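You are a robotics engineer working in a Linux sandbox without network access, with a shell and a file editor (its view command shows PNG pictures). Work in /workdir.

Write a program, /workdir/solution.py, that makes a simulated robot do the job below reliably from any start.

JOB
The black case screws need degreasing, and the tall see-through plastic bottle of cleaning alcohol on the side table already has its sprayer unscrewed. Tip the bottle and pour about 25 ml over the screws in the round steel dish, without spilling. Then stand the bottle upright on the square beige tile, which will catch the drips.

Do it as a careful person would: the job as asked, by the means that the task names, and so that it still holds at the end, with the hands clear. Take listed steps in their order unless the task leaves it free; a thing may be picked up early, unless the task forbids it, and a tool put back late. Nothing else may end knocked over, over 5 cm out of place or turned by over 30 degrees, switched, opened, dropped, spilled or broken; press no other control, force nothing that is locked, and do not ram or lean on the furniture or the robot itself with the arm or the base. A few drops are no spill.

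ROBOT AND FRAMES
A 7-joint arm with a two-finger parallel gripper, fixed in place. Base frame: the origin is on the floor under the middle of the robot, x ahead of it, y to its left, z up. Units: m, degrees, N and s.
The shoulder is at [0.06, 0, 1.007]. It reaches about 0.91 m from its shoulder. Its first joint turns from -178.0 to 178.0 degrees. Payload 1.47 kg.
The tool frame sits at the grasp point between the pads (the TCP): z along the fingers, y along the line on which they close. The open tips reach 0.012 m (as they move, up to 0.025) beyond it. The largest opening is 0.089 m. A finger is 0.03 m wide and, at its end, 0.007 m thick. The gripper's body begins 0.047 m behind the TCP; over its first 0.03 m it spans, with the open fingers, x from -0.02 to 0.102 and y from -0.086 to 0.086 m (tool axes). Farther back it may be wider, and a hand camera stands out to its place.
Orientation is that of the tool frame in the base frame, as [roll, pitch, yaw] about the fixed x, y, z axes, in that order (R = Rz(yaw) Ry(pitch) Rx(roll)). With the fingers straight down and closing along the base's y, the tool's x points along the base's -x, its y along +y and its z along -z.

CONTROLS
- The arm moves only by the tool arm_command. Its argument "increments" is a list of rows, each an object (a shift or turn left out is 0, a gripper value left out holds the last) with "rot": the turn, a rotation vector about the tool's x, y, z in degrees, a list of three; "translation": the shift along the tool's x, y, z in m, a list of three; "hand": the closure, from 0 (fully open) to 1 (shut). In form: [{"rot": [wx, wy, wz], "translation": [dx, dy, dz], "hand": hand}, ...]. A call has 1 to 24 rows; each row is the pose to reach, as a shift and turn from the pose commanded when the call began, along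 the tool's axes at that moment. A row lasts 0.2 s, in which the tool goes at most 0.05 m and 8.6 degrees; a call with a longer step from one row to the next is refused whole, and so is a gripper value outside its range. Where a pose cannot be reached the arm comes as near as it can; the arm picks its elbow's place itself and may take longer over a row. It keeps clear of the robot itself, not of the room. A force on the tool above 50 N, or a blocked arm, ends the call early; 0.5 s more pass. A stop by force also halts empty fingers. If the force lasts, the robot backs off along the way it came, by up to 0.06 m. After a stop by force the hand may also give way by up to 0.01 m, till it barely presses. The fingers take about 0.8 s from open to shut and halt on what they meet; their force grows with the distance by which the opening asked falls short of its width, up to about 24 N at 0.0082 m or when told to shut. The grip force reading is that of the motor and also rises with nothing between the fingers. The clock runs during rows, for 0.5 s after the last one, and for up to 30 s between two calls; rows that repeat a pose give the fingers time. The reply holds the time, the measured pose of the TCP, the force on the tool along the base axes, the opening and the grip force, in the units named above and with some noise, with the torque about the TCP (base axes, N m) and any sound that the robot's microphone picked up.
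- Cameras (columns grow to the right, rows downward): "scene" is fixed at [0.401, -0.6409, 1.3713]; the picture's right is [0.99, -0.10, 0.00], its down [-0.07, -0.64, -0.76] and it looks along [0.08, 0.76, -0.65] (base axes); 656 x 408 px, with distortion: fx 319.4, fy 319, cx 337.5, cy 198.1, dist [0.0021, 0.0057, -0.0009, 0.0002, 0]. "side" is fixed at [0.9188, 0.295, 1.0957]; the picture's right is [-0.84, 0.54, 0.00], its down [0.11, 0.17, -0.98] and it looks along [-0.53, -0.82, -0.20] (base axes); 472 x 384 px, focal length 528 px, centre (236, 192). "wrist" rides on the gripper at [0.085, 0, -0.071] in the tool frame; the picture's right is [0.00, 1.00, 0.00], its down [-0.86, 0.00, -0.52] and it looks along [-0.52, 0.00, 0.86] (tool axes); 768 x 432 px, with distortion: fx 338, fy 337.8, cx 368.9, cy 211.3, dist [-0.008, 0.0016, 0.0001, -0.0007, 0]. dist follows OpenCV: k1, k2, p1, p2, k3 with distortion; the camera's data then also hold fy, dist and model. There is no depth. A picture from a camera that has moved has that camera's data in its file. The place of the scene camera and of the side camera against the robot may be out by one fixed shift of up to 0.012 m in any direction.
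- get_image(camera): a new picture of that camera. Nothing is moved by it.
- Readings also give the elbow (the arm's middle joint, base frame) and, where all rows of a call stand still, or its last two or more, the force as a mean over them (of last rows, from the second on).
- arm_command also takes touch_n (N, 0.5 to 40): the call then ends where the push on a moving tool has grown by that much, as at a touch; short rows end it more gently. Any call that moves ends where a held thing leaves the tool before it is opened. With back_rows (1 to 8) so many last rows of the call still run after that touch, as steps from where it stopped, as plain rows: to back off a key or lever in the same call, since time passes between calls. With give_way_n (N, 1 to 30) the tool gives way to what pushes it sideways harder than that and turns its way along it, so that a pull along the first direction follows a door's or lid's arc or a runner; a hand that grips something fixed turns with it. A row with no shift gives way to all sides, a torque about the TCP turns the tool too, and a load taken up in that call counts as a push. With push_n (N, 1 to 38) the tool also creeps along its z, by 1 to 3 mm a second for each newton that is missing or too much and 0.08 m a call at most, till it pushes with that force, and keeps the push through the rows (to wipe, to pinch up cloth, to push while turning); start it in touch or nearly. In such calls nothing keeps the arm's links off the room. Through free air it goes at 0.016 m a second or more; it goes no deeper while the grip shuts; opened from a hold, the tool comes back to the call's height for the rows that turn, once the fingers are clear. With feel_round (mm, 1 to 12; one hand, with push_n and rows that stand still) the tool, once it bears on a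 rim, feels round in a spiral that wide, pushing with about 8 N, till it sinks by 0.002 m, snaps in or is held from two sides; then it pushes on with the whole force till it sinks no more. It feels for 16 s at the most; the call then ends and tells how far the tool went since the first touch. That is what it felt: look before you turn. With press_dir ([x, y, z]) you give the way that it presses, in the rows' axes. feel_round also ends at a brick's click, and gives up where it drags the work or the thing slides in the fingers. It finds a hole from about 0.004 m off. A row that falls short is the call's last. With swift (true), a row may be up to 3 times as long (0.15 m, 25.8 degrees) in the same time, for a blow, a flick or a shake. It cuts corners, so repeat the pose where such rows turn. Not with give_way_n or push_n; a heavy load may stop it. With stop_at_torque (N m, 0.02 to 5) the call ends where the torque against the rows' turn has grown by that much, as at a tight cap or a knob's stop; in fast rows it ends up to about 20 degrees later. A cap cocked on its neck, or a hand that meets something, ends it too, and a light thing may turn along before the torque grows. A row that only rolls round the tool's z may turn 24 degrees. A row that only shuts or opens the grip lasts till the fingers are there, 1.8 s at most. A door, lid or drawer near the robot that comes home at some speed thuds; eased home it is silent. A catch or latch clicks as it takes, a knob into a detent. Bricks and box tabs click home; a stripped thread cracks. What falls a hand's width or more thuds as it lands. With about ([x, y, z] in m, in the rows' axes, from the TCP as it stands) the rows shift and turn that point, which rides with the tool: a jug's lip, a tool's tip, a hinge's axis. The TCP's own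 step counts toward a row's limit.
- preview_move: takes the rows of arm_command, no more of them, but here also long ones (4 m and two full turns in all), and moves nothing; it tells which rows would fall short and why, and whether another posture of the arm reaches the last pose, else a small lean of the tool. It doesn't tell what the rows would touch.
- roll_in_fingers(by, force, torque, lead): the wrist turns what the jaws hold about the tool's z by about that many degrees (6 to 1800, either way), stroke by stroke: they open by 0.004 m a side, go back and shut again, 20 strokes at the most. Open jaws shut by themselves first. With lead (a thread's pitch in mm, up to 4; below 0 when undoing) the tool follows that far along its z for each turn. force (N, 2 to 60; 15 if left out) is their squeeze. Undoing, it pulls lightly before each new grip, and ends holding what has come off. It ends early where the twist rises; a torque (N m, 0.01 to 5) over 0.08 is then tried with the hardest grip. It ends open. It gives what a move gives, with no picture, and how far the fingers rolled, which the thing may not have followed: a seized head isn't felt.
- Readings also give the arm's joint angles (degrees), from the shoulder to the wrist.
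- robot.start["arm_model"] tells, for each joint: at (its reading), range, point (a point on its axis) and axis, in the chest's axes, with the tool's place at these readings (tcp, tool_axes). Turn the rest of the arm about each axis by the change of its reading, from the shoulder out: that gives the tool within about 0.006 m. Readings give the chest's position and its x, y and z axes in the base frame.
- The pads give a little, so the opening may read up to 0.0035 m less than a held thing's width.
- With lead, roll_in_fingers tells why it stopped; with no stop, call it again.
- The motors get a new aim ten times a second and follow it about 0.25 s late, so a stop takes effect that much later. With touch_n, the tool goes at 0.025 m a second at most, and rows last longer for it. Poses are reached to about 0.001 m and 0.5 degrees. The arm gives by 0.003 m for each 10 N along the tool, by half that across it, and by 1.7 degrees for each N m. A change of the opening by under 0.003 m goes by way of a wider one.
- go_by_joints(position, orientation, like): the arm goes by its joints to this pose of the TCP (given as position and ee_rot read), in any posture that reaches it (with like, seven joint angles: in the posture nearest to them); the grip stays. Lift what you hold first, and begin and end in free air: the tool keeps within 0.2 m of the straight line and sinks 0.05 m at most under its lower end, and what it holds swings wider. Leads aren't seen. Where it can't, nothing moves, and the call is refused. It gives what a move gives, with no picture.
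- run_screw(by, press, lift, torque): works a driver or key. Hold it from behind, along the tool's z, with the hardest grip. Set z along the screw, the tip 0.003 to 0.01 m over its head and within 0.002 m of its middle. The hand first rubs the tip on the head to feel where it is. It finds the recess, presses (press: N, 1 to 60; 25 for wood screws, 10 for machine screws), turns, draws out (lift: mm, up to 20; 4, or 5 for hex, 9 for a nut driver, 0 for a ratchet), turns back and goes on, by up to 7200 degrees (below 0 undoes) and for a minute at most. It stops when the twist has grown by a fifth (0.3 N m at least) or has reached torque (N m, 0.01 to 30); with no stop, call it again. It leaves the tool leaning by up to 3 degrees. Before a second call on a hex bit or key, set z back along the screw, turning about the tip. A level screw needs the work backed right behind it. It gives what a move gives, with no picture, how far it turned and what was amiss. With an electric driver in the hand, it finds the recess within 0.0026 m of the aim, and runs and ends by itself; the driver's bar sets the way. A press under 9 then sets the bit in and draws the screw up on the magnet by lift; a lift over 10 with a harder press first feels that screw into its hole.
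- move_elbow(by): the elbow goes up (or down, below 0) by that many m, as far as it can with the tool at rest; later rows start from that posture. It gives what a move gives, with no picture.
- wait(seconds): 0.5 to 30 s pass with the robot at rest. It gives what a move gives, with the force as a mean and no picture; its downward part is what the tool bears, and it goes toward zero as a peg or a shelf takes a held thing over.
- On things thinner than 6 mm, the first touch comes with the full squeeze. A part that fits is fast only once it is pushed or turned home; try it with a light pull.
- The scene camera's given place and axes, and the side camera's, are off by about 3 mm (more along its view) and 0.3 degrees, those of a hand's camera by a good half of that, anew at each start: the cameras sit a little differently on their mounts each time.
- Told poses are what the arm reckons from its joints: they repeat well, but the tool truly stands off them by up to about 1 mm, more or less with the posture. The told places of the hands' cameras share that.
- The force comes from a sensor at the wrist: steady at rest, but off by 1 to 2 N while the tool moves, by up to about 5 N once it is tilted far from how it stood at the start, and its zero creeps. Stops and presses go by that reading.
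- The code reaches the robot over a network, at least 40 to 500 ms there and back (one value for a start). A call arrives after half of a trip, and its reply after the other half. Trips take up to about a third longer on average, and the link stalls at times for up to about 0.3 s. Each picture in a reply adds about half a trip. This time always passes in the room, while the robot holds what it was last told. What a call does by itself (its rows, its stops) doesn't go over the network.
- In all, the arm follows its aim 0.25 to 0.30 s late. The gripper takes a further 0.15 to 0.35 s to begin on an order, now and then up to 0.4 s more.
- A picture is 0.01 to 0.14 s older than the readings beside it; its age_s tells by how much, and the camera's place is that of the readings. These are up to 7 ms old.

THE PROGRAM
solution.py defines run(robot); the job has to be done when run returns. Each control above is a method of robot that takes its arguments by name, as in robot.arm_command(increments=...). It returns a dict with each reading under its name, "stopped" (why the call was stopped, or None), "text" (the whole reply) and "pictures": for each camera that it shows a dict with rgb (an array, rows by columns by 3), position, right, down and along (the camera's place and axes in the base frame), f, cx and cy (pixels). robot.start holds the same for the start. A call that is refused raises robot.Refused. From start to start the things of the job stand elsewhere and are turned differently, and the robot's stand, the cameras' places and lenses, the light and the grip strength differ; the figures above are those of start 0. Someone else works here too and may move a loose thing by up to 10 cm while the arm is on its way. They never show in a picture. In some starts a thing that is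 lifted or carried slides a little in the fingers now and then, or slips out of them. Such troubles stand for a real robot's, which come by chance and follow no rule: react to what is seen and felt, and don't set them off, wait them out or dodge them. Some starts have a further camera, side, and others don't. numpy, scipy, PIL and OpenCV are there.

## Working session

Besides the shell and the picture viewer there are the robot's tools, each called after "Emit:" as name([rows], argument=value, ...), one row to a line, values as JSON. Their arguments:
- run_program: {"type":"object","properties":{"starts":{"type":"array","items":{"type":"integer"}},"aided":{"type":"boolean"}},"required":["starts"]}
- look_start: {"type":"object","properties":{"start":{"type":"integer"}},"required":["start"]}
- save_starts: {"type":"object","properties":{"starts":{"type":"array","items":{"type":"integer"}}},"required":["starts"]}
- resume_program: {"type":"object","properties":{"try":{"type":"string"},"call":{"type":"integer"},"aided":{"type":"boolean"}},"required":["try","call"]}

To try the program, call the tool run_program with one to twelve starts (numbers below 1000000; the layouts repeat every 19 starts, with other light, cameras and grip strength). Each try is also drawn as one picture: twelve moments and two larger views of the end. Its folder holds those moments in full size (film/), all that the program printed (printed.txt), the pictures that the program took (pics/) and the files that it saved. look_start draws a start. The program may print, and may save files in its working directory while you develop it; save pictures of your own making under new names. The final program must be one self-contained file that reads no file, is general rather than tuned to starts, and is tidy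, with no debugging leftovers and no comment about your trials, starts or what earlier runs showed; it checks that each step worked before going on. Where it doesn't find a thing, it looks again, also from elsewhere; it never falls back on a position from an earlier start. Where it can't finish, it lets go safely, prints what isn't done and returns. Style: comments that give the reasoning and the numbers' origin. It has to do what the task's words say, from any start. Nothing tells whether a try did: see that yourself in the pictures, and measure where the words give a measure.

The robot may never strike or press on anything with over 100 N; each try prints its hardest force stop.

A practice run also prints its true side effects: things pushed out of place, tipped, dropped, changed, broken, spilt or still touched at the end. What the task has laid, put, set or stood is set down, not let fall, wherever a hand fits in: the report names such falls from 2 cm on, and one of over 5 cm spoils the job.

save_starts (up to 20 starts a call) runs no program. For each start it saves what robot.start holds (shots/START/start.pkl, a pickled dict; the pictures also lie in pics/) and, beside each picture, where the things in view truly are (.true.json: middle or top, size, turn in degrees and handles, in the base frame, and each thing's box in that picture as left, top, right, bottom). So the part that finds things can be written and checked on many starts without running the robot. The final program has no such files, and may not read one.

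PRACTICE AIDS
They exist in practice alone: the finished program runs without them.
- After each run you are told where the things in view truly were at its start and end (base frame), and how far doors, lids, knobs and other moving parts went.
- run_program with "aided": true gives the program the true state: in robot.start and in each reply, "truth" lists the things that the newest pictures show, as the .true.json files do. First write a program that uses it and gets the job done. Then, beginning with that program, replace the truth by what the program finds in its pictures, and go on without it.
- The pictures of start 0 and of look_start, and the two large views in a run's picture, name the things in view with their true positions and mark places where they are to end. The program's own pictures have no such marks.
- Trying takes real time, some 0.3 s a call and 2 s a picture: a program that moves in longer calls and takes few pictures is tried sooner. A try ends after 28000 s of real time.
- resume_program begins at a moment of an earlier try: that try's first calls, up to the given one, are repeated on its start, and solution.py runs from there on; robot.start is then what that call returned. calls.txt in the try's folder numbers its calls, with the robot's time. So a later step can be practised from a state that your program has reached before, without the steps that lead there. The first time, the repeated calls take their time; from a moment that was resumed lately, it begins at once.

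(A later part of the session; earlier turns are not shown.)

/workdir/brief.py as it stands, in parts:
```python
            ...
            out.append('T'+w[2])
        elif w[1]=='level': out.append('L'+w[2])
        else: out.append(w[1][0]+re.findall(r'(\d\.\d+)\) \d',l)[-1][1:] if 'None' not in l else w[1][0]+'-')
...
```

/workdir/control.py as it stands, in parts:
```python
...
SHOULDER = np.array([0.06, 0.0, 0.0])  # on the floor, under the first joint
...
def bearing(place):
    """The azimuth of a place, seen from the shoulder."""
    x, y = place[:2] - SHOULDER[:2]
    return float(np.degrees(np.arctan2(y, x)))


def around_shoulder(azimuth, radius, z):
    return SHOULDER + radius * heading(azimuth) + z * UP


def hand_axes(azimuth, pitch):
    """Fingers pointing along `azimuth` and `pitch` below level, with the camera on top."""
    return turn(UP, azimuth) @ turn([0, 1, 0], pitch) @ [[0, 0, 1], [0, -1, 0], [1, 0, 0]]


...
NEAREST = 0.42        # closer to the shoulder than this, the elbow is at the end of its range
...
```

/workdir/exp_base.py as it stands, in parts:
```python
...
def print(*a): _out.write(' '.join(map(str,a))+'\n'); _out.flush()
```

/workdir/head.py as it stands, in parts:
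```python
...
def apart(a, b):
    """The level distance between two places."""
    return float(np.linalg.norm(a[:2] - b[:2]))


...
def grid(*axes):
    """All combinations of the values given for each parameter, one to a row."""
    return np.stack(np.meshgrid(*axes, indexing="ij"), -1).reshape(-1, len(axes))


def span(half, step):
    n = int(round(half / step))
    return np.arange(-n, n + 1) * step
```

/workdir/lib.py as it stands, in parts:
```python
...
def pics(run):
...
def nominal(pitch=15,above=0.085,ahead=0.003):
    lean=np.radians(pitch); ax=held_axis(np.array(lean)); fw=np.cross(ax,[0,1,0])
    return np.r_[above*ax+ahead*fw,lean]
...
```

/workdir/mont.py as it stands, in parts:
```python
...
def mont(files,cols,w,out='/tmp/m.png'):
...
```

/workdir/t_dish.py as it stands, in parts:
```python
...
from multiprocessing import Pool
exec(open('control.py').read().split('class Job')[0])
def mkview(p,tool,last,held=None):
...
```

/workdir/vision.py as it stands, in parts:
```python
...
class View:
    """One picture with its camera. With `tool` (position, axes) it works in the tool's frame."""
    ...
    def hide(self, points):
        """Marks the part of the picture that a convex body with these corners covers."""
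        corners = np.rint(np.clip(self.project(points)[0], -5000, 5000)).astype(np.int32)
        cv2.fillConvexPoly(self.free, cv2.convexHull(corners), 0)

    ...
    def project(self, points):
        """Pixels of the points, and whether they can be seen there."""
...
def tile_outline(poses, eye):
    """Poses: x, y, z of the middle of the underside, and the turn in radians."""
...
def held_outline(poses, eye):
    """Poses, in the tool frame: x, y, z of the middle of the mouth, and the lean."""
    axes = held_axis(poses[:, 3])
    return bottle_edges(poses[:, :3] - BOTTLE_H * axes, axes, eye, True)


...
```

Emit:
run_program(starts=[40,41,43,44,45,46,47,48], aided=true)

```text
start 40: the program ran to its end; ended at 94 s after 49 calls; force stops 0; side effects: none; picture: runs/024_start40/film.png
truly, at the start (base frame, m): spray bottle middle [0.573, -0.46, 0.865], turned 135.0 degrees; screw dish middle [0.467, -0.38, 0.793], turned 19.0 degrees; ceramic tile middle [0.58, -0.269, 0.784], turned 135.0 degrees; black mains lead middle [0.326, -0.451, 0.787]; appliance connector middle [0.329, -0.52, 0.785], turned 135.0 degrees; black plug middle [0.409, -0.481, 0.801], turned -45.0 degrees; back cover screw middle [0.453, -0.385, 0.79], turned 19.0 degrees; back cover screw middle [0.462, -0.367, 0.79], turned 19.0 degrees
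truly, at the end (base frame, m): spray bottle middle [0.583, -0.266, 0.873], turned 149.0 degrees; screw dish middle [0.467, -0.38, 0.793], turned 19.0 degrees; ceramic tile middle [0.58, -0.269, 0.784], turned 135.0 degrees; back cover screw middle [0.453, -0.385, 0.79], turned 19.0 degrees; back cover screw middle [0.471, -0.394, 0.79], turned 19.0 degrees; black plug middle [0.409, -0.481, 0.801], turned -45.0 degrees; black mains lead middle [0.326, -0.451, 0.787]; travel adaptor middle [0.444, -0.516, 0.807], turned -45.0 degrees; wire reel middle [0.483, -0.574, 0.806], turned 145.0 degrees; power strip switch middle [0.653, -0.559, 0.826], turned to -12.0 degrees (shut -12.0, open 12.0); television plug middle [0.608, -0.598, 0.838], turned 131.0 degrees
truly, parts that move: power strip switch turns from -12 (shut) to 12 (open) degrees: -12 at the start, -12 to -12 on the way, -12 at the end; pliers handle turns from 0 (shut) to 14 (open) degrees: -0 at the start, -0 to -0 on the way, -0 at the end
The level, seen from the side, is down by 25.6 ml.
Poured 24.0 ml of the 25 ml asked for; the bottle stands on the tile.

start 41: the program ran to its end; ended at 108 s after 54 calls; force stops 0; side effects: none; picture: runs/024_start41/film.png
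truly, at the start (base frame, m): spray bottle middle [0.537, -0.495, 0.865], turned 135.0 degrees; screw dish middle [0.435, -0.366, 0.793], turned 126.0 degrees; ceramic tile middle [0.544, -0.304, 0.784], turned 135.0 degrees; sprayer collar middle [0.408, 0.247, 0.793], turned 155.0 degrees; spray head middle [0.434, 0.35, 0.797], slid to -0.0 (shut 0.0, open 0.005); pocket torch middle [0.588, 0.331, 0.793], turned 135.0 degrees
truly, at the end (base frame, m): spray bottle middle [0.537, -0.497, 0.865], turned 134.0 degrees; screw dish middle [0.435, -0.366, 0.793], turned 126.0 degrees; ceramic tile middle [0.544, -0.304, 0.784], turned 135.0 degrees; travel adaptor middle [0.409, -0.552, 0.807], turned -45.0 degrees; black plug middle [0.374, -0.517, 0.801], turned -45.0 degrees; wire reel middle [0.448, -0.609, 0.806], turned 145.0 degrees; television plug middle [0.573, -0.633, 0.838], turned 131.0 degrees; power strip switch middle [0.618, -0.594, 0.826], turned to -12.0 degrees (shut -12.0, open 12.0); black mains lead middle [0.29, -0.487, 0.787]; power strip middle [0.543, -0.66, 0.801], turned 131.0 degrees; appliance connector middle [0.293, -0.555, 0.785], turned 135.0 degrees; thermocouple probe middle [0.787, -0.421, 0.799], turned 148.0 degrees; ferrite core middle [0.666, -0.76, 0.787], turned 143.0 degrees; thermocouple lead middle [0.802, -0.63, 0.791]; test point sheet middle [0.867, -0.445, 0.788], its own corners [[1.029, -0.527, 0.786], [0.89, -0.265, 0.788], [0.705, -0.364, 0.788], [0.844, -0.626, 0.78]], 100% lying open; repair ticket middle [0.866, -0.411, 0.788], its own corners [[1.041, -0.46, 0.788], [0.854, -0.229, 0.788], [0.691, -0.361, 0.786], [0.878, -0.592, 0.781]], 100% lying open
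truly, parts that move: spray head slides from 0 (shut) to 5 (open) mm: -0 at the start, -0 to -0 on the way, -0 at the end; power strip switch turns from -12 (shut) to 12 (open) degrees: -12 at the start, -12 to -12 on the way, -12 at the end; pliers handle turns from 0 (shut) to 14 (open) degrees: -0 at the start, -0 to -0 on the way, -0 at the end
Not finished: the tile was not found again.
Poured 26.6 ml of the 25 ml asked for; the bottle is not on the tile.

start 43: the program ran to its end; ended at 100 s after 50 calls; force stops 0; side effects: none; picture: runs/024_start43/film.png
truly, at the start (base frame, m): spray bottle middle [0.679, -0.495, 0.865], turned 135.0 degrees; screw dish middle [0.535, -0.376, 0.793], turned 108.0 degrees; ceramic tile middle [0.686, -0.304, 0.784], turned 135.0 degrees; back cover screw middle [0.521, -0.381, 0.79], turned 108.0 degrees; back cover screw middle [0.53, -0.363, 0.79], turned 108.0 degrees; black mains lead middle [0.432, -0.487, 0.787]; back cover screw middle [0.539, -0.389, 0.79], turned 108.0 degrees; back cover screw middle [0.548, -0.372, 0.79], turned 108.0 degrees; black plug middle [0.515, -0.517, 0.801], turned -45.0 degrees; appliance connector middle [0.435, -0.555, 0.785], turned 135.0 degrees
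truly, at the end (base frame, m): spray bottle middle [0.688, -0.306, 0.873], turned 148.0 degrees; screw dish middle [0.535, -0.376, 0.793], turned 108.0 degrees; ceramic tile middle [0.686, -0.304, 0.784], turned 135.0 degrees; black plug middle [0.515, -0.517, 0.801], turned -45.0 degrees; black mains lead middle [0.432, -0.487, 0.787]; travel adaptor middle [0.55, -0.552, 0.807], turned -45.0 degrees; appliance connector middle [0.435, -0.555, 0.785], turned 135.0 degrees; wire reel middle [0.589, -0.609, 0.806], turned 145.0 degrees; power strip switch middle [0.759, -0.594, 0.826], turned to -12.0 degrees (shut -12.0, open 12.0); television plug middle [0.714, -0.633, 0.838], turned 131.0 degrees
truly, parts that move: power strip switch turns from -12 (shut) to 12 (open) degrees: -12 at the start, -12 to -12 on the way, -12 at the end; pliers handle turns from 0 (shut) to 14 (open) degrees: -0 at the start, -0 to -0 on the way, -0 at the end
The level, seen from the side, is down by 24.5 ml.
Poured 24.7 ml of the 25 ml asked for; the bottle stands on the tile.

start 44: the program ran to its end; ended at 323 s after 187 calls; force stops 0; side effects: none; picture: runs/024_start44/film.png
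truly, at the start (base frame, m): spray bottle middle [0.573, -0.46, 0.865], turned 135.0 degrees; screw dish middle [0.474, -0.402, 0.793], turned -71.0 degrees; ceramic tile middle [0.58, -0.269, 0.784], turned 135.0 degrees; back cover screw middle [0.47, -0.389, 0.79], turned -71.0 degrees; back cover screw middle [0.461, -0.407, 0.79], turned -71.0 degrees; black mains lead middle [0.326, -0.451, 0.787]; back cover screw middle [0.488, -0.398, 0.79], turned -71.0 degrees; black plug middle [0.409, -0.481, 0.801], turned -45.0 degrees; back cover screw middle [0.479, -0.416, 0.79], turned -71.0 degrees; travel adaptor middle [0.444, -0.516, 0.807], turned -45.0 degrees; appliance connector middle [0.329, -0.52, 0.785], turned 135.0 degrees; wire reel middle [0.483, -0.574, 0.806], turned 145.0 degrees
truly, at the end (base frame, m): spray bottle middle [0.571, -0.457, 0.865], turned 138.0 degrees; screw dish middle [0.474, -0.402, 0.793], turned -71.0 degrees; ceramic tile middle [0.58, -0.269, 0.784], turned 135.0 degrees; back cover screw middle [0.479, -0.416, 0.79], turned -71.0 degrees; travel adaptor middle [0.444, -0.516, 0.807], turned -45.0 degrees; black plug middle [0.409, -0.481, 0.801], turned -45.0 degrees; wire reel middle [0.483, -0.574, 0.806], turned 145.0 degrees; television plug middle [0.608, -0.598, 0.838], turned 131.0 degrees; power strip switch middle [0.653, -0.559, 0.826], turned to -12.0 degrees (shut -12.0, open 12.0); black mains lead middle [0.326, -0.451, 0.787]; power strip middle [0.578, -0.624, 0.801], turned 131.0 degrees; appliance connector middle [0.329, -0.52, 0.785], turned 135.0 degrees; thermocouple probe middle [0.822, -0.386, 0.799], turned 148.0 degrees; ferrite core middle [0.701, -0.725, 0.787], turned 143.0 degrees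; thermocouple lead middle [0.837, -0.595, 0.791]; test point sheet middle [0.902, -0.41, 0.788], its own corners [[1.065, -0.492, 0.786], [0.925, -0.23, 0.788], [0.74, -0.328, 0.788], [0.879, -0.59, 0.78]], 100% lying open
truly, parts that move: power strip switch turns from -12 (shut) to 12 (open) degrees: -12 at the start, -12 to -12 on the way, -12 at the end; pliers handle turns from 0 (shut) to 14 (open) degrees: -0 at the start, -0 to -0 on the way, -0 at the end
Not finished: the tile was not found again.
Poured 24.1 ml of the 25 ml asked for; the bottle is not on the tile.

start 45: the program ran to its end; ended at 113 s after 57 calls; force stops 0; side effects: none; picture: runs/024_start45/film.png
truly, at the start (base frame, m): spray bottle middle [0.502, -0.46, 0.865], turned 135.0 degrees; screw dish middle [0.43, -0.392, 0.793], turned 46.0 degrees; ceramic tile middle [0.509, -0.269, 0.784], turned 135.0 degrees
truly, at the end (base frame, m): spray bottle middle [0.501, -0.46, 0.865], turned 135.0 degrees; screw dish middle [0.43, -0.392, 0.793], turned 46.0 degrees; ceramic tile middle [0.509, -0.269, 0.784], turned 135.0 degrees; travel adaptor middle [0.374, -0.516, 0.807], turned -45.0 degrees; black plug middle [0.339, -0.481, 0.801], turned -45.0 degrees; wire reel middle [0.412, -0.574, 0.806], turned 145.0 degrees; television plug middle [0.538, -0.598, 0.838], turned 131.0 degrees; power strip switch middle [0.583, -0.559, 0.826], turned to -12.0 degrees (shut -12.0, open 12.0); black mains lead middle [0.255, -0.451, 0.787]; power strip middle [0.508, -0.624, 0.801], turned 131.0 degrees; thermocouple probe middle [0.751, -0.386, 0.799], turned 148.0 degrees; ferrite core middle [0.63, -0.725, 0.787], turned 143.0 degrees; thermocouple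 lead middle [0.766, -0.595, 0.791]; test point sheet middle [0.832, -0.41, 0.788], its own corners [[0.994, -0.492, 0.786], [0.855, -0.23, 0.788], [0.669, -0.328, 0.787], [0.809, -0.59, 0.78]], 100% lying open; repair ticket middle [0.831, -0.375, 0.788], its own corners [[1.006, -0.425, 0.788], [0.819, -0.194, 0.788], [0.656, -0.326, 0.786], [0.843, -0.557, 0.781]], 100% lying open; masking tape roll middle [0.665, -0.751, 0.798], turned 143.0 degrees
truly, parts that move: power strip switch turns from -12 (shut) to 12 (open) degrees: -12 at the start, -12 to -12 on the way, -12 at the end; pliers handle turns from 0 (shut) to 14 (open) degrees: -0 at the start, -0 to -0 on the way, -0 at the end
Not finished: the tile was not found again.
Poured 22.8 ml of the 25 ml asked for; the bottle is not on the tile.

start 46: the program ran to its end; ended at 93 s after 54 calls; force stops 0; side effects: none; picture: runs/024_start46/film.png
truly, at the start (base frame, m): spray bottle middle [0.643, -0.53, 0.865], turned 135.0 degrees; screw dish middle [0.575, -0.466, 0.793], turned 45.0 degrees; ceramic tile middle [0.651, -0.339, 0.784], turned 135.0 degrees; sprayer collar middle [0.514, 0.211, 0.793], turned 155.0 degrees; spray head middle [0.54, 0.314, 0.797], slid to -0.0 (shut 0.0, open 0.005)
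truly, at the end (base frame, m): spray bottle middle [0.646, -0.528, 0.865], turned 138.0 degrees; screw dish middle [0.575, -0.466, 0.793], turned 45.0 degrees; ceramic tile middle [0.651, -0.339, 0.784], turned 135.0 degrees; travel adaptor middle [0.515, -0.587, 0.807], turned -45.0 degrees; black plug middle [0.48, -0.552, 0.801], turned -45.0 degrees; wire reel middle [0.554, -0.644, 0.806], turned 145.0 degrees; television plug middle [0.679, -0.669, 0.838], turned 131.0 degrees; power strip switch middle [0.724, -0.63, 0.826], turned to -12.0 degrees (shut -12.0, open 12.0); black mains lead middle [0.396, -0.522, 0.787]; power strip middle [0.649, -0.695, 0.801], turned 131.0 degrees; appliance connector middle [0.399, -0.59, 0.785], turned 135.0 degrees; thermocouple probe middle [0.893, -0.457, 0.799], turned 148.0 degrees; ferrite core middle [0.772, -0.796, 0.787], turned 143.0 degrees; thermocouple lead middle [0.908, -0.666, 0.791]; test point sheet middle [0.973, -0.481, 0.788], its own corners [[1.135, -0.563, 0.786], [0.996, -0.3, 0.788], [0.811, -0.399, 0.788], [0.95, -0.661, 0.78]], 100% lying open; repair ticket middle [0.972, -0.446, 0.788], its own corners [[1.147, -0.496, 0.788], [0.96, -0.265, 0.788], [0.797, -0.397, 0.786], [0.984, -0.627, 0.781]], 100% lying open
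truly, parts that move: spray head slides from 0 (shut) to 5 (open) mm: -0 at the start, -0 to -0 on the way, -0 at the end; power strip switch turns from -12 (shut) to 12 (open) degrees: -12 at the start, -12 to -12 on the way, -12 at the end; pliers handle turns from 0 (shut) to 14 (open) degrees: -0 at the start, -0 to -0 on the way, -0 at the end
Not finished: the tile was not found again.
Poured 25.3 ml of the 25 ml asked for; the bottle is not on the tile.

start 47: the program ran to its end; ended at 124 s after 71 calls; force stops 0; side effects: none; picture: runs/024_start47/film.png
truly, at the start (base frame, m): spray bottle middle [0.537, -0.424, 0.865], turned 135.0 degrees; screw dish middle [0.466, -0.312, 0.793], turned -143.0 degrees; ceramic tile middle [0.544, -0.233, 0.784], turned 135.0 degrees; black mains lead middle [0.29, -0.416, 0.787]; appliance connector middle [0.293, -0.484, 0.785], turned 135.0 degrees; black plug middle [0.374, -0.446, 0.801], turned -45.0 degrees; travel adaptor middle [0.409, -0.481, 0.807], turned -45.0 degrees; back cover screw middle [0.455, -0.32, 0.79], turned -143.0 degrees; back cover screw middle [0.458, -0.301, 0.79], turned -143.0 degrees; back cover screw middle [0.474, -0.323, 0.79], turned -143.0 degrees; back cover screw middle [0.477, -0.303, 0.79], turned -143.0 degrees
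truly, at the end (base frame, m): spray bottle middle [0.544, -0.232, 0.873], turned 154.0 degrees; screw dish middle [0.466, -0.312, 0.793], turned -143.0 degrees; ceramic tile middle [0.544, -0.233, 0.784], turned 135.0 degrees; back cover screw middle [0.458, -0.301, 0.79], turned -143.0 degrees; back cover screw middle [0.477, -0.303, 0.79], turned -143.0 degrees; back cover screw middle [0.455, -0.32, 0.79], turned -143.0 degrees; back cover screw middle [0.474, -0.323, 0.79], turned -143.0 degrees; black plug middle [0.374, -0.446, 0.801], turned -45.0 degrees; black mains lead middle [0.29, -0.416, 0.787]; travel adaptor middle [0.409, -0.481, 0.807], turned -45.0 degrees; appliance connector middle [0.293, -0.484, 0.785], turned 135.0 degrees; wire reel middle [0.448, -0.538, 0.806], turned 145.0 degrees; power strip switch middle [0.618, -0.523, 0.826], turned to -12.0 degrees (shut -12.0, open 12.0); television plug middle [0.573, -0.563, 0.838], turned 131.0 degrees; power strip middle [0.543, -0.589, 0.801], turned 131.0 degrees
truly, parts that move: power strip switch turns from -12 (shut) to 12 (open) degrees: -12 at the start, -12 to -12 on the way, -12 at the end; pliers handle turns from 0 (shut) to 14 (open) degrees: -0 at the start, -0 to -0 on the way, -0 at the end
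The level, seen from the side, is down by 25.8 ml.
Poured 24.6 ml of the 25 ml asked for; the bottle stands on the tile.

start 48: the program ran to its end; ended at 91 s after 50 calls; force stops 0; side effects: none; picture: runs/024_start48/film.png
truly, at the start (base frame, m): spray bottle middle [0.608, -0.424, 0.865], turned 135.0 degrees; screw dish middle [0.512, -0.344, 0.793], turned 79.0 degrees; ceramic tile middle [0.615, -0.233, 0.784], turned 135.0 degrees; back cover screw middle [0.515, -0.33, 0.79], turned 79.0 degrees
truly, at the end (base frame, m): spray bottle middle [0.617, -0.235, 0.873], turned 149.0 degrees; screw dish middle [0.512, -0.344, 0.793], turned 79.0 degrees; ceramic tile middle [0.615, -0.233, 0.784], turned 135.0 degrees; back cover screw middle [0.509, -0.357, 0.79], turned 79.0 degrees; black plug middle [0.445, -0.446, 0.801], turned -45.0 degrees; black mains lead middle [0.361, -0.416, 0.787]; travel adaptor middle [0.48, -0.481, 0.807], turned -45.0 degrees; appliance connector middle [0.364, -0.484, 0.785], turned 135.0 degrees; wire reel middle [0.518, -0.538, 0.806], turned 145.0 degrees; power strip switch middle [0.689, -0.523, 0.826], turned to -12.0 degrees (shut -12.0, open 12.0); television plug middle [0.644, -0.563, 0.838], turned 131.0 degrees
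truly, parts that move: power strip switch turns from -12 (shut) to 12 (open) degrees: -12 at the start, -12 to -12 on the way, -12 at the end; pliers handle turns from 0 (shut) to 14 (open) degrees: -0 at the start, -0 to -0 on the way, -0 at the end
The level, seen from the side, is down by 25.5 ml.
Poured 25.4 ml of the 25 ml asked for; the bottle stands on the tile.
```

```bash
cd /workdir && for s in 41 44 45 46; do echo == $s; grep -E "fake|## tile|look_for_tile" runs/024_start$s/notes.txt | cut -c1-170; done; cat mont.py; python3 brief.py 024 2>&1 | cut -c1-900
```

```text
== 41
   ## tile (array([ 0.5445, -0.3036,  0.7788,  0.7784]), 0.83) 0.6s
   ## fake dish [ 0.4333 -0.365   0.78  ] -> [ 0.4111 -0.4481  0.78  ]
   ## fake tile [ 0.5445 -0.3036  0.78  ] -> [ 0.6431 -0.3016  0.78  ]
   ## fake bottle [ 0.5365 -0.4955  0.78  ] -> [ 0.6236 -0.5192  0.78  ]
36 stand_on_tile>look_for_tile 8 t 72.7 [0.4919, -0.4157, 0.949] F [0.7, -0.7, -2.2] w 0.0648 [-51  11   9 136   8 -20  -8] 
37 stand_on_tile>look_for_tile>watch_grip PIC [('spray ', [0.496, -0.418, 0.948], 22), ('screw ', [0.435, -0.366, 0.793], 0), ('cerami', [0.544, -0.304, 0.784], 0)]
   ## tile (None, 0.0) 0.5s
38 stand_on_tile>look_for_tile 5 t 75.9 [0.4674, -0.4286, 1.0387] F [-2.0, -2.7, -2.7] w 0.0648 [-54  -2   8 134   7  -6  -6] 
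39 stand_on_tile>look_for_tile>watch_grip PIC [('spray ', [0.469, -0.433, 1.038], 22), ('screw ', [0.435, -0.366, 0.793], 0), ('cerami', [0.544, -0.304, 0.784], 0)]
   ## tile (None, 0.0) 0.5s
40 stand_on_tile>look_for_tile 5 t 79.1 [0.493, -0.3462, 1.0373] F [-1.9, -4.5, -4.0] w 0.0648 [-38  -8   2 142  10  -6  -9] 
41 stand_on_tile>look_for_tile>watch_grip PIC [('spray ', [0.498, -0.348, 1.036], 22), ('screw ', [0.435, -0.366, 0.793], 0), ('cerami', [0.544, -0.304, 0.784], 0)]
   ## tile (None, 0.0) 0.4s
42 stand_on_tile>look_for_tile 9 t 84.0 [0.5886, -0.469, 0.9994] F [0.6, -0.8, -2.5] w 0.0648 [-43  22   1 110  -6  -5   5] 
43 stand_on_tile>look_for_tile>watch_grip PIC [('spray ', [0.592, -0.472, 0.998], 22), ('screw ', [0.435, -0.366, 0.793], 0), ('cerami', [0.544, -0.304, 0.784], 0)]
   ## tile (None, 0.0) 0.4s
44 stand_on_tile>look_for_tile 7 t 87.4 [0.6159, -0.345, 1.038] F [1.3, -0.4, -2.9] w 0.0648 [-35   9   2 121  -7  -3   6] 
45 stand_on_tile>look_for_tile>watch_grip PIC [('spray ', [0.619, -0.348, 1.038], 22), ('screw ', [0.435, -0.366, 0.793], 0), ('cerami', [0.544, -0.304, 0.784], 0)]
   ## tile (array([ 0.7051, -0.1731,  0.7798,  0.7834]), 0.57) 0.2s
== 44
   ## tile (array([ 0.5832, -0.2714,  0.774 ,  0.7834]), 0.74) 0.5s
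   ## fake dish [ 0.4747 -0.4033  0.78  ] -> [ 0.3819 -0.3807  0.78  ]
   ## fake tile [ 0.5832 -0.2714  0.78  ] -> [ 0.6036 -0.3615  0.78  ]
   ## fake bottle [ 0.5755 -0.4633  0.78  ] -> [ 0.6629 -0.4744  0.78  ]
169 stand_on_tile>look_for_tile 7 t 289.3 [0.4428, -0.4565, 0.9504] F [0.1, -0.1, -1.4] w 0.0648 [-63  11  16 137  11 -20 -11] 
170 stand_on_tile>look_for_tile>watch_grip PIC [('spray ', [0.443, -0.458, 0.947], 16), ('screw ', [0.474, -0.402, 0.793], 0), ('cerami', [0.58, -0.269, 0.784], 0)]
   ## tile (array([ 0.5805, -0.3374,  0.7785,  1.2409]), 0.29) 0.4s
171 stand_on_tile>look_for_tile 5 t 292.4 [0.4184, -0.4677, 1.0414] F [-0.7, -1.7, -1.3] w 0.0648 [-68  -2  16 134   7  -5  -6] 
172 stand_on_tile>look_for_tile>watch_grip PIC [('spray ', [0.417, -0.468, 1.039], 16), ('screw ', [0.474, -0.402, 0.793], 0), ('cerami', [0.58, -0.269, 0.784], 0)]
   ## tile (array([ 0.5756, -0.339 ,  0.78  ,  1.1858]), 0.3) 0.4s
173 stand_on_tile>look_for_tile 5 t 295.1 [0.4538, -0.3866, 1.0407] F [-2.1, -1.6, -2.4] w 0.0648 [-52  -9  10 141  16  -5 -14] 
174 stand_on_tile>look_for_tile>watch_grip PIC [('spray ', [0.457, -0.386, 1.038], 17), ('screw ', [0.474, -0.402, 0.793], 0), ('cerami', [0.58, -0.269, 0.784], 0)]
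   ## tile (array([ 0.6007, -0.2402,  0.7802,  1.0142]), 0.56) 0.4s
175 stand_on_tile>look_for_tile 9 t 299.4 [0.533, -0.5202, 1.0005] F [-0.3, 0.0, -1.0] w 0.0648 [-50  21   2 111  -9  -5   8] 
176 stand_on_tile>look_for_tile>watch_grip PIC [('spray ', [0.532, -0.521, 0.993], 14), ('screw ', [0.474, -0.402, 0.793], 0), ('cerami', [0.58, -0.269, 0.784], 0)]
   ## tile (array([ 0.7218, -0.4215,  0.7797,  0.5179]), 0.27) 0.4s
177 stand_on_tile>look_for_tile 7 t 304.1 [0.5731, -0.4015, 1.0403] F [-0.2, -0.2, -1.2] w 0.0648 [-45   9   6 121  -9  -2   8] 
178 stand_on_tile>look_for_tile>watch_grip PIC [('spray ', [0.572, -0.401, 1.031], 12), ('screw ', [0.474, -0.402, 0.793], 0), ('cerami', [0.58, -0.269, 0.784], 0)]
   ## tile (None, 0.0) 0.1s
== 45
   ## tile (array([ 0.5099, -0.2664,  0.7803,  0.7841]), 0.81) 0.6s
   ## fake dish [ 0.4296 -0.3908  0.78  ] -> [ 0.3495 -0.3379  0.78  ]
   ## fake tile [ 0.5099 -0.2664  0.78  ] -> [ 0.6062 -0.2747  0.78  ]
   ## fake bottle [ 0.5018 -0.4574  0.78  ] -> [ 0.4244 -0.3969  0.78  ]
39 stand_on_tile>look_for_tile 8 t 80.5 [0.4547, -0.3866, 0.9496] F [0.1, -0.2, -1.6] w 0.0648 [-47   4   3 146   2 -23  -1] 
40 stand_on_tile>look_for_tile>watch_grip PIC [('spray ', [0.46, -0.391, 0.948], 22), ('screw ', [0.43, -0.392, 0.793], 0), ('cerami', [0.509, -0.269, 0.784], 0)]
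   ## tile (array([ 0.5967, -0.3009,  0.7804,  0.7859]), 0.49) 0.5s
41 stand_on_tile>look_for_tile 5 t 83.6 [0.4326, -0.3961, 1.0403] F [0.4, -0.6, -1.4] w 0.0648 [-48 -11   1 144  -2  -6   2] 
42 stand_on_tile>look_for_tile>watch_grip PIC [('spray ', [0.437, -0.401, 1.038], 22), ('screw ', [0.43, -0.392, 0.793], 0), ('cerami', [0.509, -0.269, 0.784], 0)]
   ## tile (None, 0.0) 0.5s
43 stand_on_tile>look_for_tile 5 t 86.7 [0.461, -0.3142, 1.0397] F [0.3, 0.0, -1.1] w 0.0648 [-39 -18   1 150  -1  -5   1] 
44 stand_on_tile>look_for_tile>watch_grip PIC [('spray ', [0.467, -0.318, 1.038], 22), ('screw ', [0.43, -0.392, 0.793], 0), ('cerami', [0.509, -0.269, 0.784], 0)]
   ## tile (None, 0.0) 0.3s
45 stand_on_tile>look_for_tile 9 t 90.5 [0.5506, -0.4419, 0.9998] F [-0.1, -0.4, -1.2] w 0.0648 [-42  14   0 122  -1  -9   1] 
46 stand_on_tile>look_for_tile>watch_grip PIC [('spray ', [0.556, -0.446, 0.997], 22), ('screw ', [0.43, -0.392, 0.793], 0), ('cerami', [0.509, -0.269, 0.784], 0)]
   ## tile (None, 0.0) 0.4s
47 stand_on_tile>look_for_tile 7 t 93.9 [0.5819, -0.3135, 1.0387] F [2.1, 3.7, -2.9] w 0.0648 [-32   1   0 131  -8  -5   8] 
48 stand_on_tile>look_for_tile>watch_grip PIC [('spray ', [0.589, -0.315, 1.036], 22), ('screw ', [0.43, -0.392, 0.793], 0), ('cerami', [0.509, -0.269, 0.784], 0)]
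   ## tile (None, 0.0) 0.2s
== 46
   ## tile (array([ 0.655 , -0.3397,  0.7782,  0.7862]), 0.83) 0.6s
   ## fake dish [ 0.5776 -0.4661  0.78  ] -> [ 0.5296 -0.553   0.78  ]
   ## fake tile [ 0.655  -0.3397  0.78  ] -> [ 0.7308 -0.2833  0.78  ]
   ## fake bottle [ 0.6477 -0.5313  0.78  ] -> [ 0.5968 -0.4562  0.78  ]
36 stand_on_tile>look_for_tile 8 t 64.3 [0.5949, -0.4104, 0.9494] F [2.2, -0.6, -1.9] w 0.0648 [ 29  59 -80 110 115  37 -69] 
37 stand_on_tile>look_for_tile>watch_grip PIC [('spray ', [0.597, -0.412, 0.949], 22), ('screw ', [0.575, -0.466, 0.793], 0), ('cerami', [0.651, -0.339, 0.784], 0)]
   ## tile (None, 0.0) 0.4s
38 stand_on_tile>look_for_tile 5 t 67.0 [0.5752, -0.4245, 1.0406] F [1.9, -0.5, -2.2] w 0.0648 [ 32  55 -91 109 100  41 -59] 
39 stand_on_tile>look_for_tile>watch_grip PIC [('spray ', [0.577, -0.426, 1.04], 22), ('screw ', [0.575, -0.466, 0.793], 0), ('cerami', [0.651, -0.339, 0.784], 0)]
   ## tile (None, 0.0) 0.5s
40 stand_on_tile>look_for_tile 5 t 69.7 [0.5916, -0.3347, 1.0399] F [2.4, -0.6, -2.1] w 0.0648 [ 47  53 -96 117 100  41 -61] 
41 stand_on_tile>look_for_tile>watch_grip PIC [('spray ', [0.594, -0.336, 1.039], 22), ('screw ', [0.575, -0.466, 0.793], 0), ('cerami', [0.651, -0.339, 0.784], 0)]
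   ## tile (None, 0.0) 0.4s
42 stand_on_tile>look_for_tile 9 t 73.1 [0.696, -0.4525, 0.9993] F [2.9, -1.1, -1.4] w 0.0648 [ 12  66 -78  82 102  40 -50] 
43 stand_on_tile>look_for_tile>watch_grip PIC [('spray ', [0.698, -0.454, 0.999], 22), ('screw ', [0.575, -0.466, 0.793], 0), ('cerami', [0.651, -0.339, 0.784], 0)]
   ## tile (None, 0.0) 0.4s
44 stand_on_tile>look_for_tile 7 t 76.1 [0.7084, -0.3262, 1.04] F [1.8, -0.4, -1.2] w 0.0648 [ 32  58 -84  95  98  42 -53] 
45 stand_on_tile>look_for_tile>watch_grip PIC [('spray ', [0.711, -0.327, 1.039], 22), ('screw ', [0.575, -0.466, 0.793], 0), ('cerami', [0.651, -0.339, 0.784], 0)]
   ## tile (None, 0.0) 0.2s
import sys
from PIL import Image,ImageDraw
def mont(files,cols,w,out='/tmp/m.png'):
    ims=[Image.open(f).convert('RGB') for f in files]
    h=int(w*9/16); rows=(len(ims)+cols-1)//cols
    W=Image.new('RGB',(w*cols,h*rows))
    for i,im in enumerate(ims):
        s=min(w/im.width,h/im.height); im=im.resize((int(im.width*s),int(im.height*s)),Image.BICUBIC)
        ImageDraw.Draw(im).text((3,3),'/'.join(files[i].split('/')[-3::2]),fill=(255,0,0))
        W.paste(im,((i%cols)*w,(i//cols)*h))
    W.save(out)
if __name__=='__main__': mont(sys.argv[3:],int(sys.argv[1]),int(sys.argv[2]))
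Traceback (most recent call last):
  File "/workdir/brief.py", line 20, in <module>
    else: out.append(w[1][0]+re.findall(r'(\d\.\d+)\) \d',l)[-1][1:] if 'None' not in l else w[1][0]+'-')
                             ~~~~~~~~~~~~~~~~~~~~~~~~~~~~~~~^^^^
IndexError: list index out of range
```

```bash
cd /workdir && sed -i "s/        elif w\[1\]=='level'/        elif w[1]=='fake': pass\n        elif w[1]=='level'/" brief.py && python3 brief.py 024 | cut -c1-1500; python3 - <<'E'
from lib import *
from mont import mont
fs=[]
for s in (41,44,45,46):
    f=[p['file'] for who,p,*_ in pics(f'024_start{s}') if 'look_for_tile' in who]
    fs+=f[:5]
mont(fs,5,384)
E
```

```text
024_start40 d.59 d.79 t.8 b.52 b.6 b.61 b.58 L139.1 b.6 h(83,3,14.3°,0.45) GRIP h(83,3,14.4°,0.53) L138.3 d.57 d.55 T87.77 h(84,5,15.4°,0.39) L114.7 t- t.69 b.68 L113.1 t.58 | j3 4 28 j4 169 j5 -1 58 j6 -80
024_start41 d.58 d.81 t.83 b.59 b.63 b.6 b.64 L138.8 b.63 h(87,2,15.1°,0.47) GRIP h(86,2,14.6°,0.57) L138.2 d.53 d.57 T87.79 L111.9 t- t- t- t- t.57 | j3 -17 30 j4 160 j5 -7 57 j6 -78
024_start43 d.63 d.76 t.76 b.51 b.64 b.62 b.63 L139.3 b.6 h(86,3,15.1°,0.52) GRIP h(85,3,14.8°,0.61) L136.8 d- d.77 d.54 T87.44 L113.3 t.95 b.7 L113.6 t.89 | j3 22 43 j4 146 j5 2 80 j6 -70
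024_start44 d.62 d.72 t.74 b.54 b.68 b.64 b.6 L137.8 b.47 h(84,3,15.1°,0.49) GRIP h(83,3,15.1°,0.59) L137.1 h(60,4,15.2°,0.65) b.64 b.65 L137.8 b.67 h(83,3,14.8°,0.58) GRIP h(83,4,14.9°,0.62) L137.5 d- d.7 d.6 T87.46 h(85,5,19.3°,0.45) LNone b.58 b.66 b.51 h(83,5,14.7°,0.54) GRIP h(83,5,14.7°,0.60) h(35,13,14.8°,0.61) b.57 b.64 b.51 h(83,4,15.2°,0.51) GRIP h(82,4,15.2°,0.58) LNone b.6 b.64 b.53 GRIP h(83,4,14.9°,0.58) L117.8 h(77,4,21.2°,0.46) d.44 T89.34 h(75,4,23.5°,0.64) b.58 b.64 b.52 h(82,4,15.1°,0.53) GRIP h(82,4,15.1°,0.60) L115.5 h(80,4,18.2°,0.42) d.61 T89.49 h(79,4,20.7°,0.44) L113.6 t.29 t.3 t.56 h(74,5,23.3°,0.60) t.27 h(72,3,25.6°,0.51) t- h(67,2,26.9°,0.62) | j3 -13 35 j4 160 j5 -9 81 j6 -71
024_start45 d.63 d.83 t.81 b.58 b.61 b.66 b.61 L137.8 b.7 h(88,3,15.0°,0.50) GRIP h(88,3,14.9°,0.53) L137.6 d- d.69 d.53 T87.63 L114.9 t.49 t- t- t- t- | j3 -8 24 j4 175 j5 -8 82 j6 -75
024_start46 d.58 d.74 t.83 b.56 b.53 b.62 b.59 L139.5 b.64 h(88,3,15.0°,0.54) GRIP h(87,4,15.0°,0.58) L137.9 d.71 d.51 T87.42 L113.4 t- t- t- t- t- | j3 -96 15 j4 157 j5 -3 173 j6 -54
024_start47 d.61 d.77 t.8 b.57 b.55 b.6 b.59 L138.8 b.6 h(84,3,14.8°,0.46) GRIP h(84,3,14.8°,0.57) L138.6 d.16 d.73 h(83,4,20.0°,0.45) d.46 T87.36 h(75,1,23.1°,0.62) b.61 b.63 b.6 h(86,3,14.7°,0.50) GRIP h(85,3,14.5°,0.57) L114.1 h(81,3,17.8°,0.61) t.89 h(75,1,19.7°,0.71) b.67 L112.9 t.51 | j3 0 28 j4 175 j5 -3 82 j6 -79
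024_start48 d.55 d.74 t.78 b.51 b.6 b.6 b.6 L137.2 b.61 h(83,2,14.4°,0.50) GRIP h(83,3,14.2°,0.61) L138.1 d.36 d.74 d.59 T87.86 L112.2 t.86 b.68 L112.1 t.53 | j3 -3 22 j4 165 j5 -1 80 j6 -78
```

View /tmp/m.png

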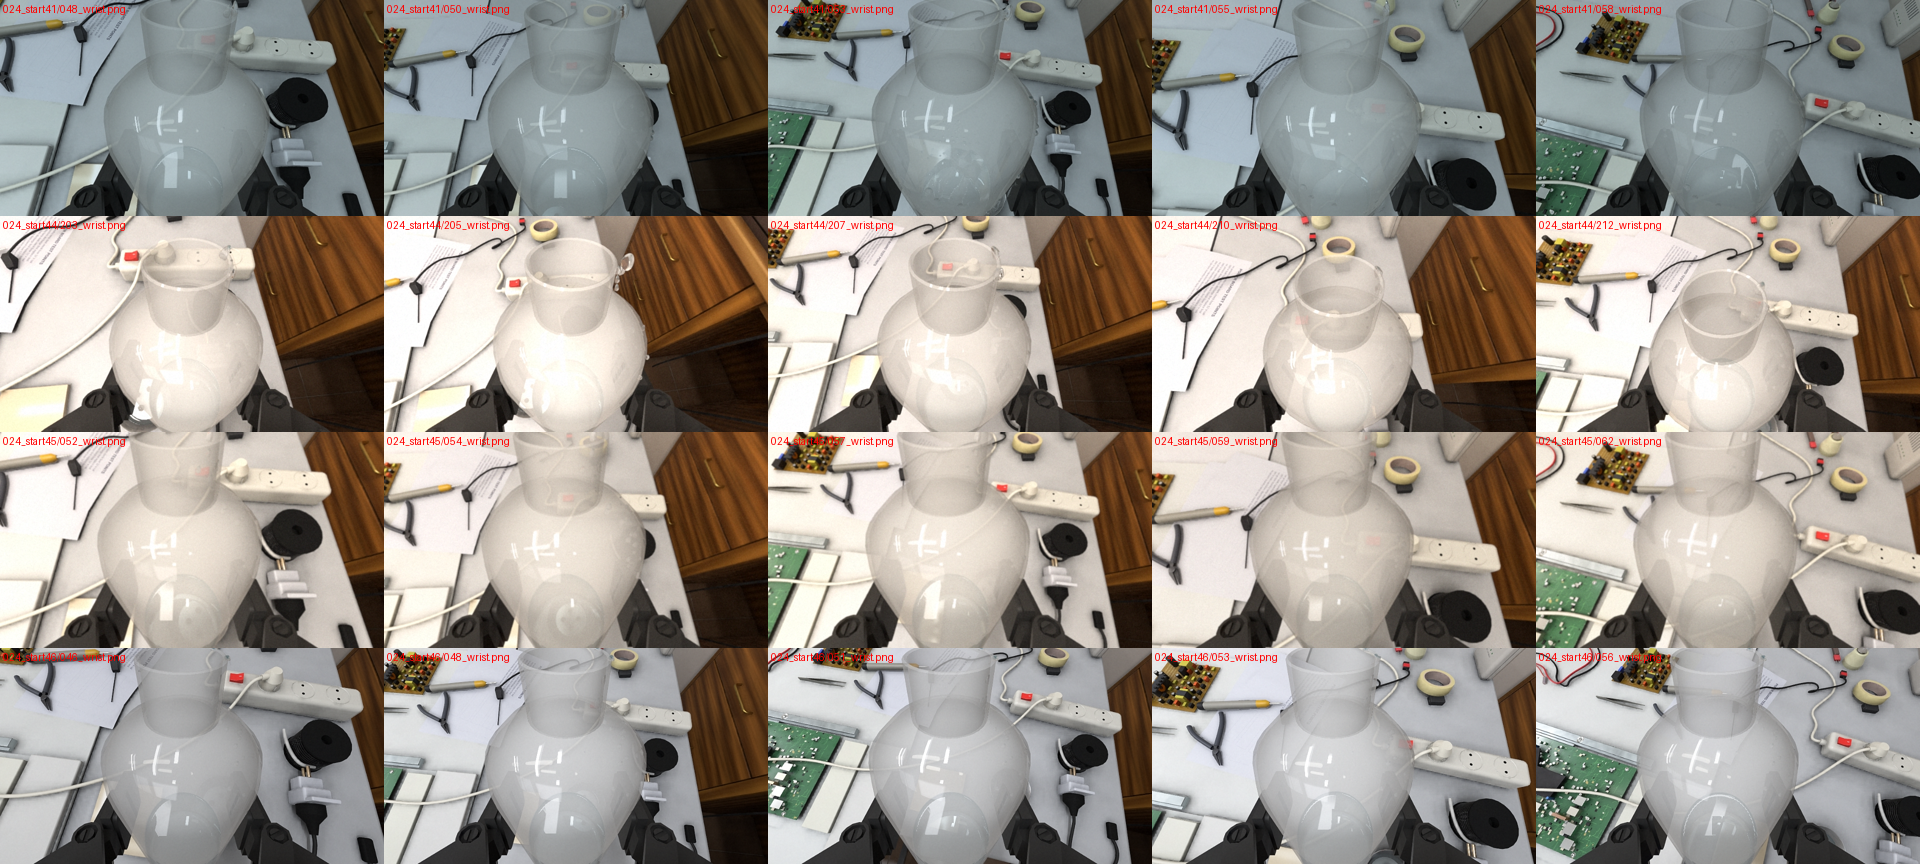

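```bash
cd /workdir && cat > t_cover.py <<'E'
from lib import *
exec(open('control.py').read())
who,p,tool,K,last=[x for x in pics('022_start27') if 'look_for_tile' in x[0]][0]
base=View(p,tool); held=nominal()
half=0.0324
finger = np.vstack([grid([-0.016, 0.016], [half, half + 0.008], [0.015]),grid([-0.02, 0.02], [half, half + 0.02], [-0.047])])
for side in(-1,1): base.hide(finger*[1,side,1])
base.hide(held_outline(held[None],base.origin)[0][0])
cv2.imwrite('/tmp/m.png',np.where(base.free[...,None]>0,p['rgb'],p['rgb']//3)[...,::-1])
D=grid(span(.11,.01),span(.11,.01),[0.]); D=D[np.linalg.norm(D,axis=1)<=.11]
tiles=[np.array([.544,-.233,.78]),np.array([.509,-.269,.78]),np.array([.615,-.233,.78]),np.array([.686,-.304,.78]),np.array([.72,-.40,.78])]
def pose(tile,back,side,z,pitch,yaw=0):
    d=apart(tile,SHOULDER); az=bearing(tile)-np.degrees(np.arcsin(side/d))
    r=max(np.sqrt(d*d-side*side)-back,NEAREST+.02)
    return around_shoulder(az,r,z),hand_axes(az+yaw,pitch)
def cover(*a):
    out=[]
    for t in tiles:
        pos,ax=pose(t,*a)
        pts=tile_outline(np.c_[t+D,np.full(len(D),np.pi/4)],None)[0]
        seen=base.project((pts-pos)@ax)[1]
        out.append(seen.mean(1)>=.95)
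    return np.concatenate(out)
if __name__=='__main__':
    old=[(0.03, 0.185, 0.95,37), (0.03, 0.21, 1.04,37), (0.09, 0.12, 1.04,37),(-0.07, 0.16, 1.0,37), (0.0, 0.05, 1.04,37)]
    c=np.zeros(len(D)*len(tiles),bool)
    for o in old: k=cover(*o); c|=k; print(o,k.mean().round(2),c.mean().round(2), k.reshape(5,-1)[:,np.argmin(np.linalg.norm(D,axis=1))])
    C={tuple(a):cover(*a) for a in grid([-.05,0,.05,.1,.15],[.1,.14,.18,.22,.26,.3],[.95,1.02,1.1],[37,45],[0,-15])}
    for lim in ((37,0),(45,0),(45,-15)):
      c=cover(*old[0]); print(lim)
      for i in range(5):
        a=max((a for a in C if a[3]<=lim[0] and a[4]>=lim[1]),key=lambda a:(C[a]|c).sum()); c|=C[a]; print([float(x) for x in a],C[a].mean().round(2),c.mean().round(3),c.reshape(5,-1).mean(1).round(2).tolist())
E
python3 t_cover.py
```

```text
(0.03, 0.185, 0.95, 37) 0.16 0.16 [False False False False False]
(0.03, 0.21, 1.04, 37) 0.24 0.3 [False False False False False]
(0.09, 0.12, 1.04, 37) 0.0 0.3 [False False False False False]
(-0.07, 0.16, 1.0, 37) 0.0 0.3 [False False False False False]
(0.0, 0.05, 1.04, 37) 0.0 0.3 [False False False False False]
(37, 0)
[0.15, 0.3, 1.1, 37.0, 0.0] 0.55 0.554 [0.37, 0.31, 0.63, 0.73, 0.73]
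[0.15, 0.3, 0.95, 37.0, 0.0] 0.24 0.726 [0.45, 0.36, 0.84, 0.99, 0.99]
[0.1, 0.18, 1.02, 37.0, 0.0] 0.23 0.775 [0.56, 0.47, 0.86, 0.99, 0.99]
[0.15, 0.3, 1.02, 37.0, 0.0] 0.46 0.821 [0.62, 0.54, 0.94, 1.0, 1.0]
[0.15, 0.18, 0.95, 37.0, 0.0] 0.35 0.834 [0.65, 0.56, 0.96, 1.0, 1.0]
(45, 0)
[0.15, 0.3, 1.1, 45.0, 0.0] 0.67 0.667 [0.54, 0.47, 0.74, 0.79, 0.79]
[0.15, 0.3, 0.95, 45.0, 0.0] 0.22 0.831 [0.66, 0.55, 0.94, 1.0, 1.0]
[0.1, 0.3, 1.02, 45.0, 0.0] 0.49 0.866 [0.72, 0.62, 0.99, 1.0, 1.0]
[0.1, 0.14, 0.95, 45.0, 0.0] 0.28 0.892 [0.77, 0.69, 0.99, 1.0, 1.0]
[0.05, 0.26, 1.02, 45.0, 0.0] 0.45 0.9 [0.8, 0.71, 0.99, 1.0, 1.0]
(45, -15)
[0.15, 0.3, 1.1, 45.0, 0.0] 0.67 0.667 [0.54, 0.47, 0.74, 0.79, 0.79]
[0.15, 0.3, 0.95, 45.0, 0.0] 0.22 0.831 [0.66, 0.55, 0.94, 1.0, 1.0]
[0.1, 0.3, 1.02, 45.0, 0.0] 0.49 0.866 [0.72, 0.62, 0.99, 1.0, 1.0]
[0.1, 0.14, 0.95, 45.0, 0.0] 0.28 0.892 [0.77, 0.69, 0.99, 1.0, 1.0]
[0.05, 0.26, 1.02, 45.0, 0.0] 0.45 0.9 [0.8, 0.71, 0.99, 1.0, 1.0]
```

View /tmp/m.png

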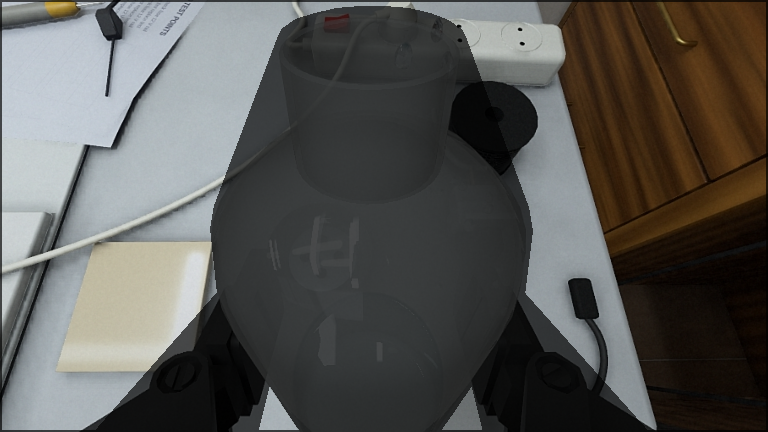

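```bash
cd /workdir && cat > t_cover2.py <<'E'
from t_cover import *
C={tuple(a):cover(*a) for a in grid([0,.05,.1,.15,.2],[.14,.18,.22,.26,.3,.34,.38],[1.0,1.05,1.1,1.15,1.2],[37,45],[0,15,30])}
r=np.tile(np.linalg.norm(D,axis=1),len(tiles))
print('first'); 
for z in (1.0,1.05,1.1):
  for pitch in (37,45):
    a=max((a for a in C if a[2]==z and a[3]==pitch and a[4]==0),key=lambda a:(C[a]*np.exp(-(r/.05)**2)).sum()); print([float(x) for x in a],C[a][r<.03].reshape(5,-1).mean(1).round(2).tolist(),C[a].mean().round(2))
for first in [(.1,.22,1.0,45,0),(.1,.26,1.05,45,0)]:
  for lim in ((45,0),(45,30)):
    c=C[first].copy(); print(first,lim,c.mean())
    for i in range(4):
        a=max((a for a in C if a[3]<=lim[0] and a[4]<=lim[1]),key=lambda a:(C[a]|c).sum()); c|=C[a]; print([float(x) for x in a],C[a].mean().round(2),c.mean().round(3),c.reshape(5,-1).mean(1).round(2).tolist())
E
python3 t_cover2.py; python3 - <<'E'
import glob,json,numpy as np
S=set()
for f in glob.glob('/workdir/shots/*/pics/*.true.json')+glob.glob('/workdir/shots/*/*.true.json'):
    d=json.load(open(f)); d=d if isinstance(d,list) else d.get('things',d.get('truth',[]))
    for t in d:
        if t['name']=='ceramic tile': S.add(tuple(t['centre'][:2]))
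print(sorted((round(float(np.hypot(x-.06,y)),2),x,y) for x,y in S))
E
```

```text
first
[0.2, 0.26, 1.0, 37.0, 0.0] [0.92, 0.64, 1.0, 1.0, 1.0] 0.51
[0.2, 0.26, 1.0, 45.0, 0.0] [1.0, 1.0, 1.0, 1.0, 1.0] 0.56
[0.2, 0.3, 1.05, 37.0, 0.0] [0.88, 0.48, 1.0, 1.0, 1.0] 0.55
[0.2, 0.3, 1.05, 45.0, 0.0] [1.0, 1.0, 1.0, 1.0, 1.0] 0.64
[0.2, 0.34, 1.1, 37.0, 0.0] [0.48, 0.16, 1.0, 1.0, 1.0] 0.57
[0.2, 0.34, 1.1, 45.0, 0.0] [1.0, 0.96, 1.0, 1.0, 1.0] 0.69
(0.1, 0.22, 1.0, 45, 0) (45, 0) 0.47957559681697615
[0.15, 0.34, 1.05, 45.0, 0.0] 0.5 0.812 [0.66, 0.58, 0.94, 0.94, 0.94]
[0.1, 0.18, 1.0, 45.0, 0.0] 0.35 0.89 [0.76, 0.69, 1.0, 1.0, 1.0]
[0.05, 0.34, 1.0, 45.0, 0.0] 0.2 0.9 [0.79, 0.71, 1.0, 1.0, 1.0]
[0.05, 0.26, 1.0, 45.0, 0.0] 0.4 0.907 [0.8, 0.73, 1.0, 1.0, 1.0]
(0.1, 0.22, 1.0, 45, 0) (45, 30) 0.47957559681697615
[0.0, 0.38, 1.1, 45.0, 30.0] 0.88 0.909 [0.89, 0.85, 0.93, 0.94, 0.93]
[0.0, 0.18, 1.0, 45.0, 30.0] 0.21 0.97 [1.0, 1.0, 0.95, 0.95, 0.95]
[0.0, 0.34, 1.0, 37.0, 15.0] 0.31 1.0 [1.0, 1.0, 1.0, 1.0, 1.0]
[0.0, 0.14, 1.0, 37.0, 0.0] 0.03 1.0 [1.0, 1.0, 1.0, 1.0, 1.0]
(0.1, 0.26, 1.05, 45, 0) (45, 0) 0.5862068965517241
[0.15, 0.34, 1.05, 45.0, 0.0] 0.5 0.847 [0.69, 0.61, 0.98, 0.98, 0.98]
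[0.05, 0.18, 1.0, 45.0, 0.0] 0.3 0.888 [0.76, 0.69, 1.0, 1.0, 1.0]
[0.05, 0.34, 1.0, 45.0, 0.0] 0.2 0.898 [0.78, 0.71, 1.0, 1.0, 1.0]
[0.05, 0.26, 1.0, 45.0, 0.0] 0.4 0.906 [0.8, 0.73, 1.0, 1.0, 1.0]
(0.1, 0.26, 1.05, 45, 0) (45, 30) 0.5862068965517241
[0.0, 0.38, 1.1, 45.0, 15.0] 0.68 0.928 [0.89, 0.81, 0.98, 0.98, 0.98]
[0.0, 0.38, 1.2, 45.0, 30.0] 0.78 0.999 [1.0, 1.0, 1.0, 1.0, 1.0]
[0.0, 0.34, 1.0, 37.0, 30.0] 0.6 1.0 [1.0, 1.0, 1.0, 1.0, 1.0]
[0.0, 0.14, 1.0, 37.0, 0.0] 0.03 1.0 [1.0, 1.0, 1.0, 1.0, 1.0]
[(0.52, 0.509, -0.269), (0.54, 0.544, -0.233), (0.57, 0.544, -0.304), (0.59, 0.58, -0.269), (0.6, 0.615, -0.233), (0.63, 0.615, -0.304), (0.65, 0.651, -0.269), (0.68, 0.651, -0.339), (0.7, 0.686, -0.304), (0.78, 0.27, -0.75)]
```

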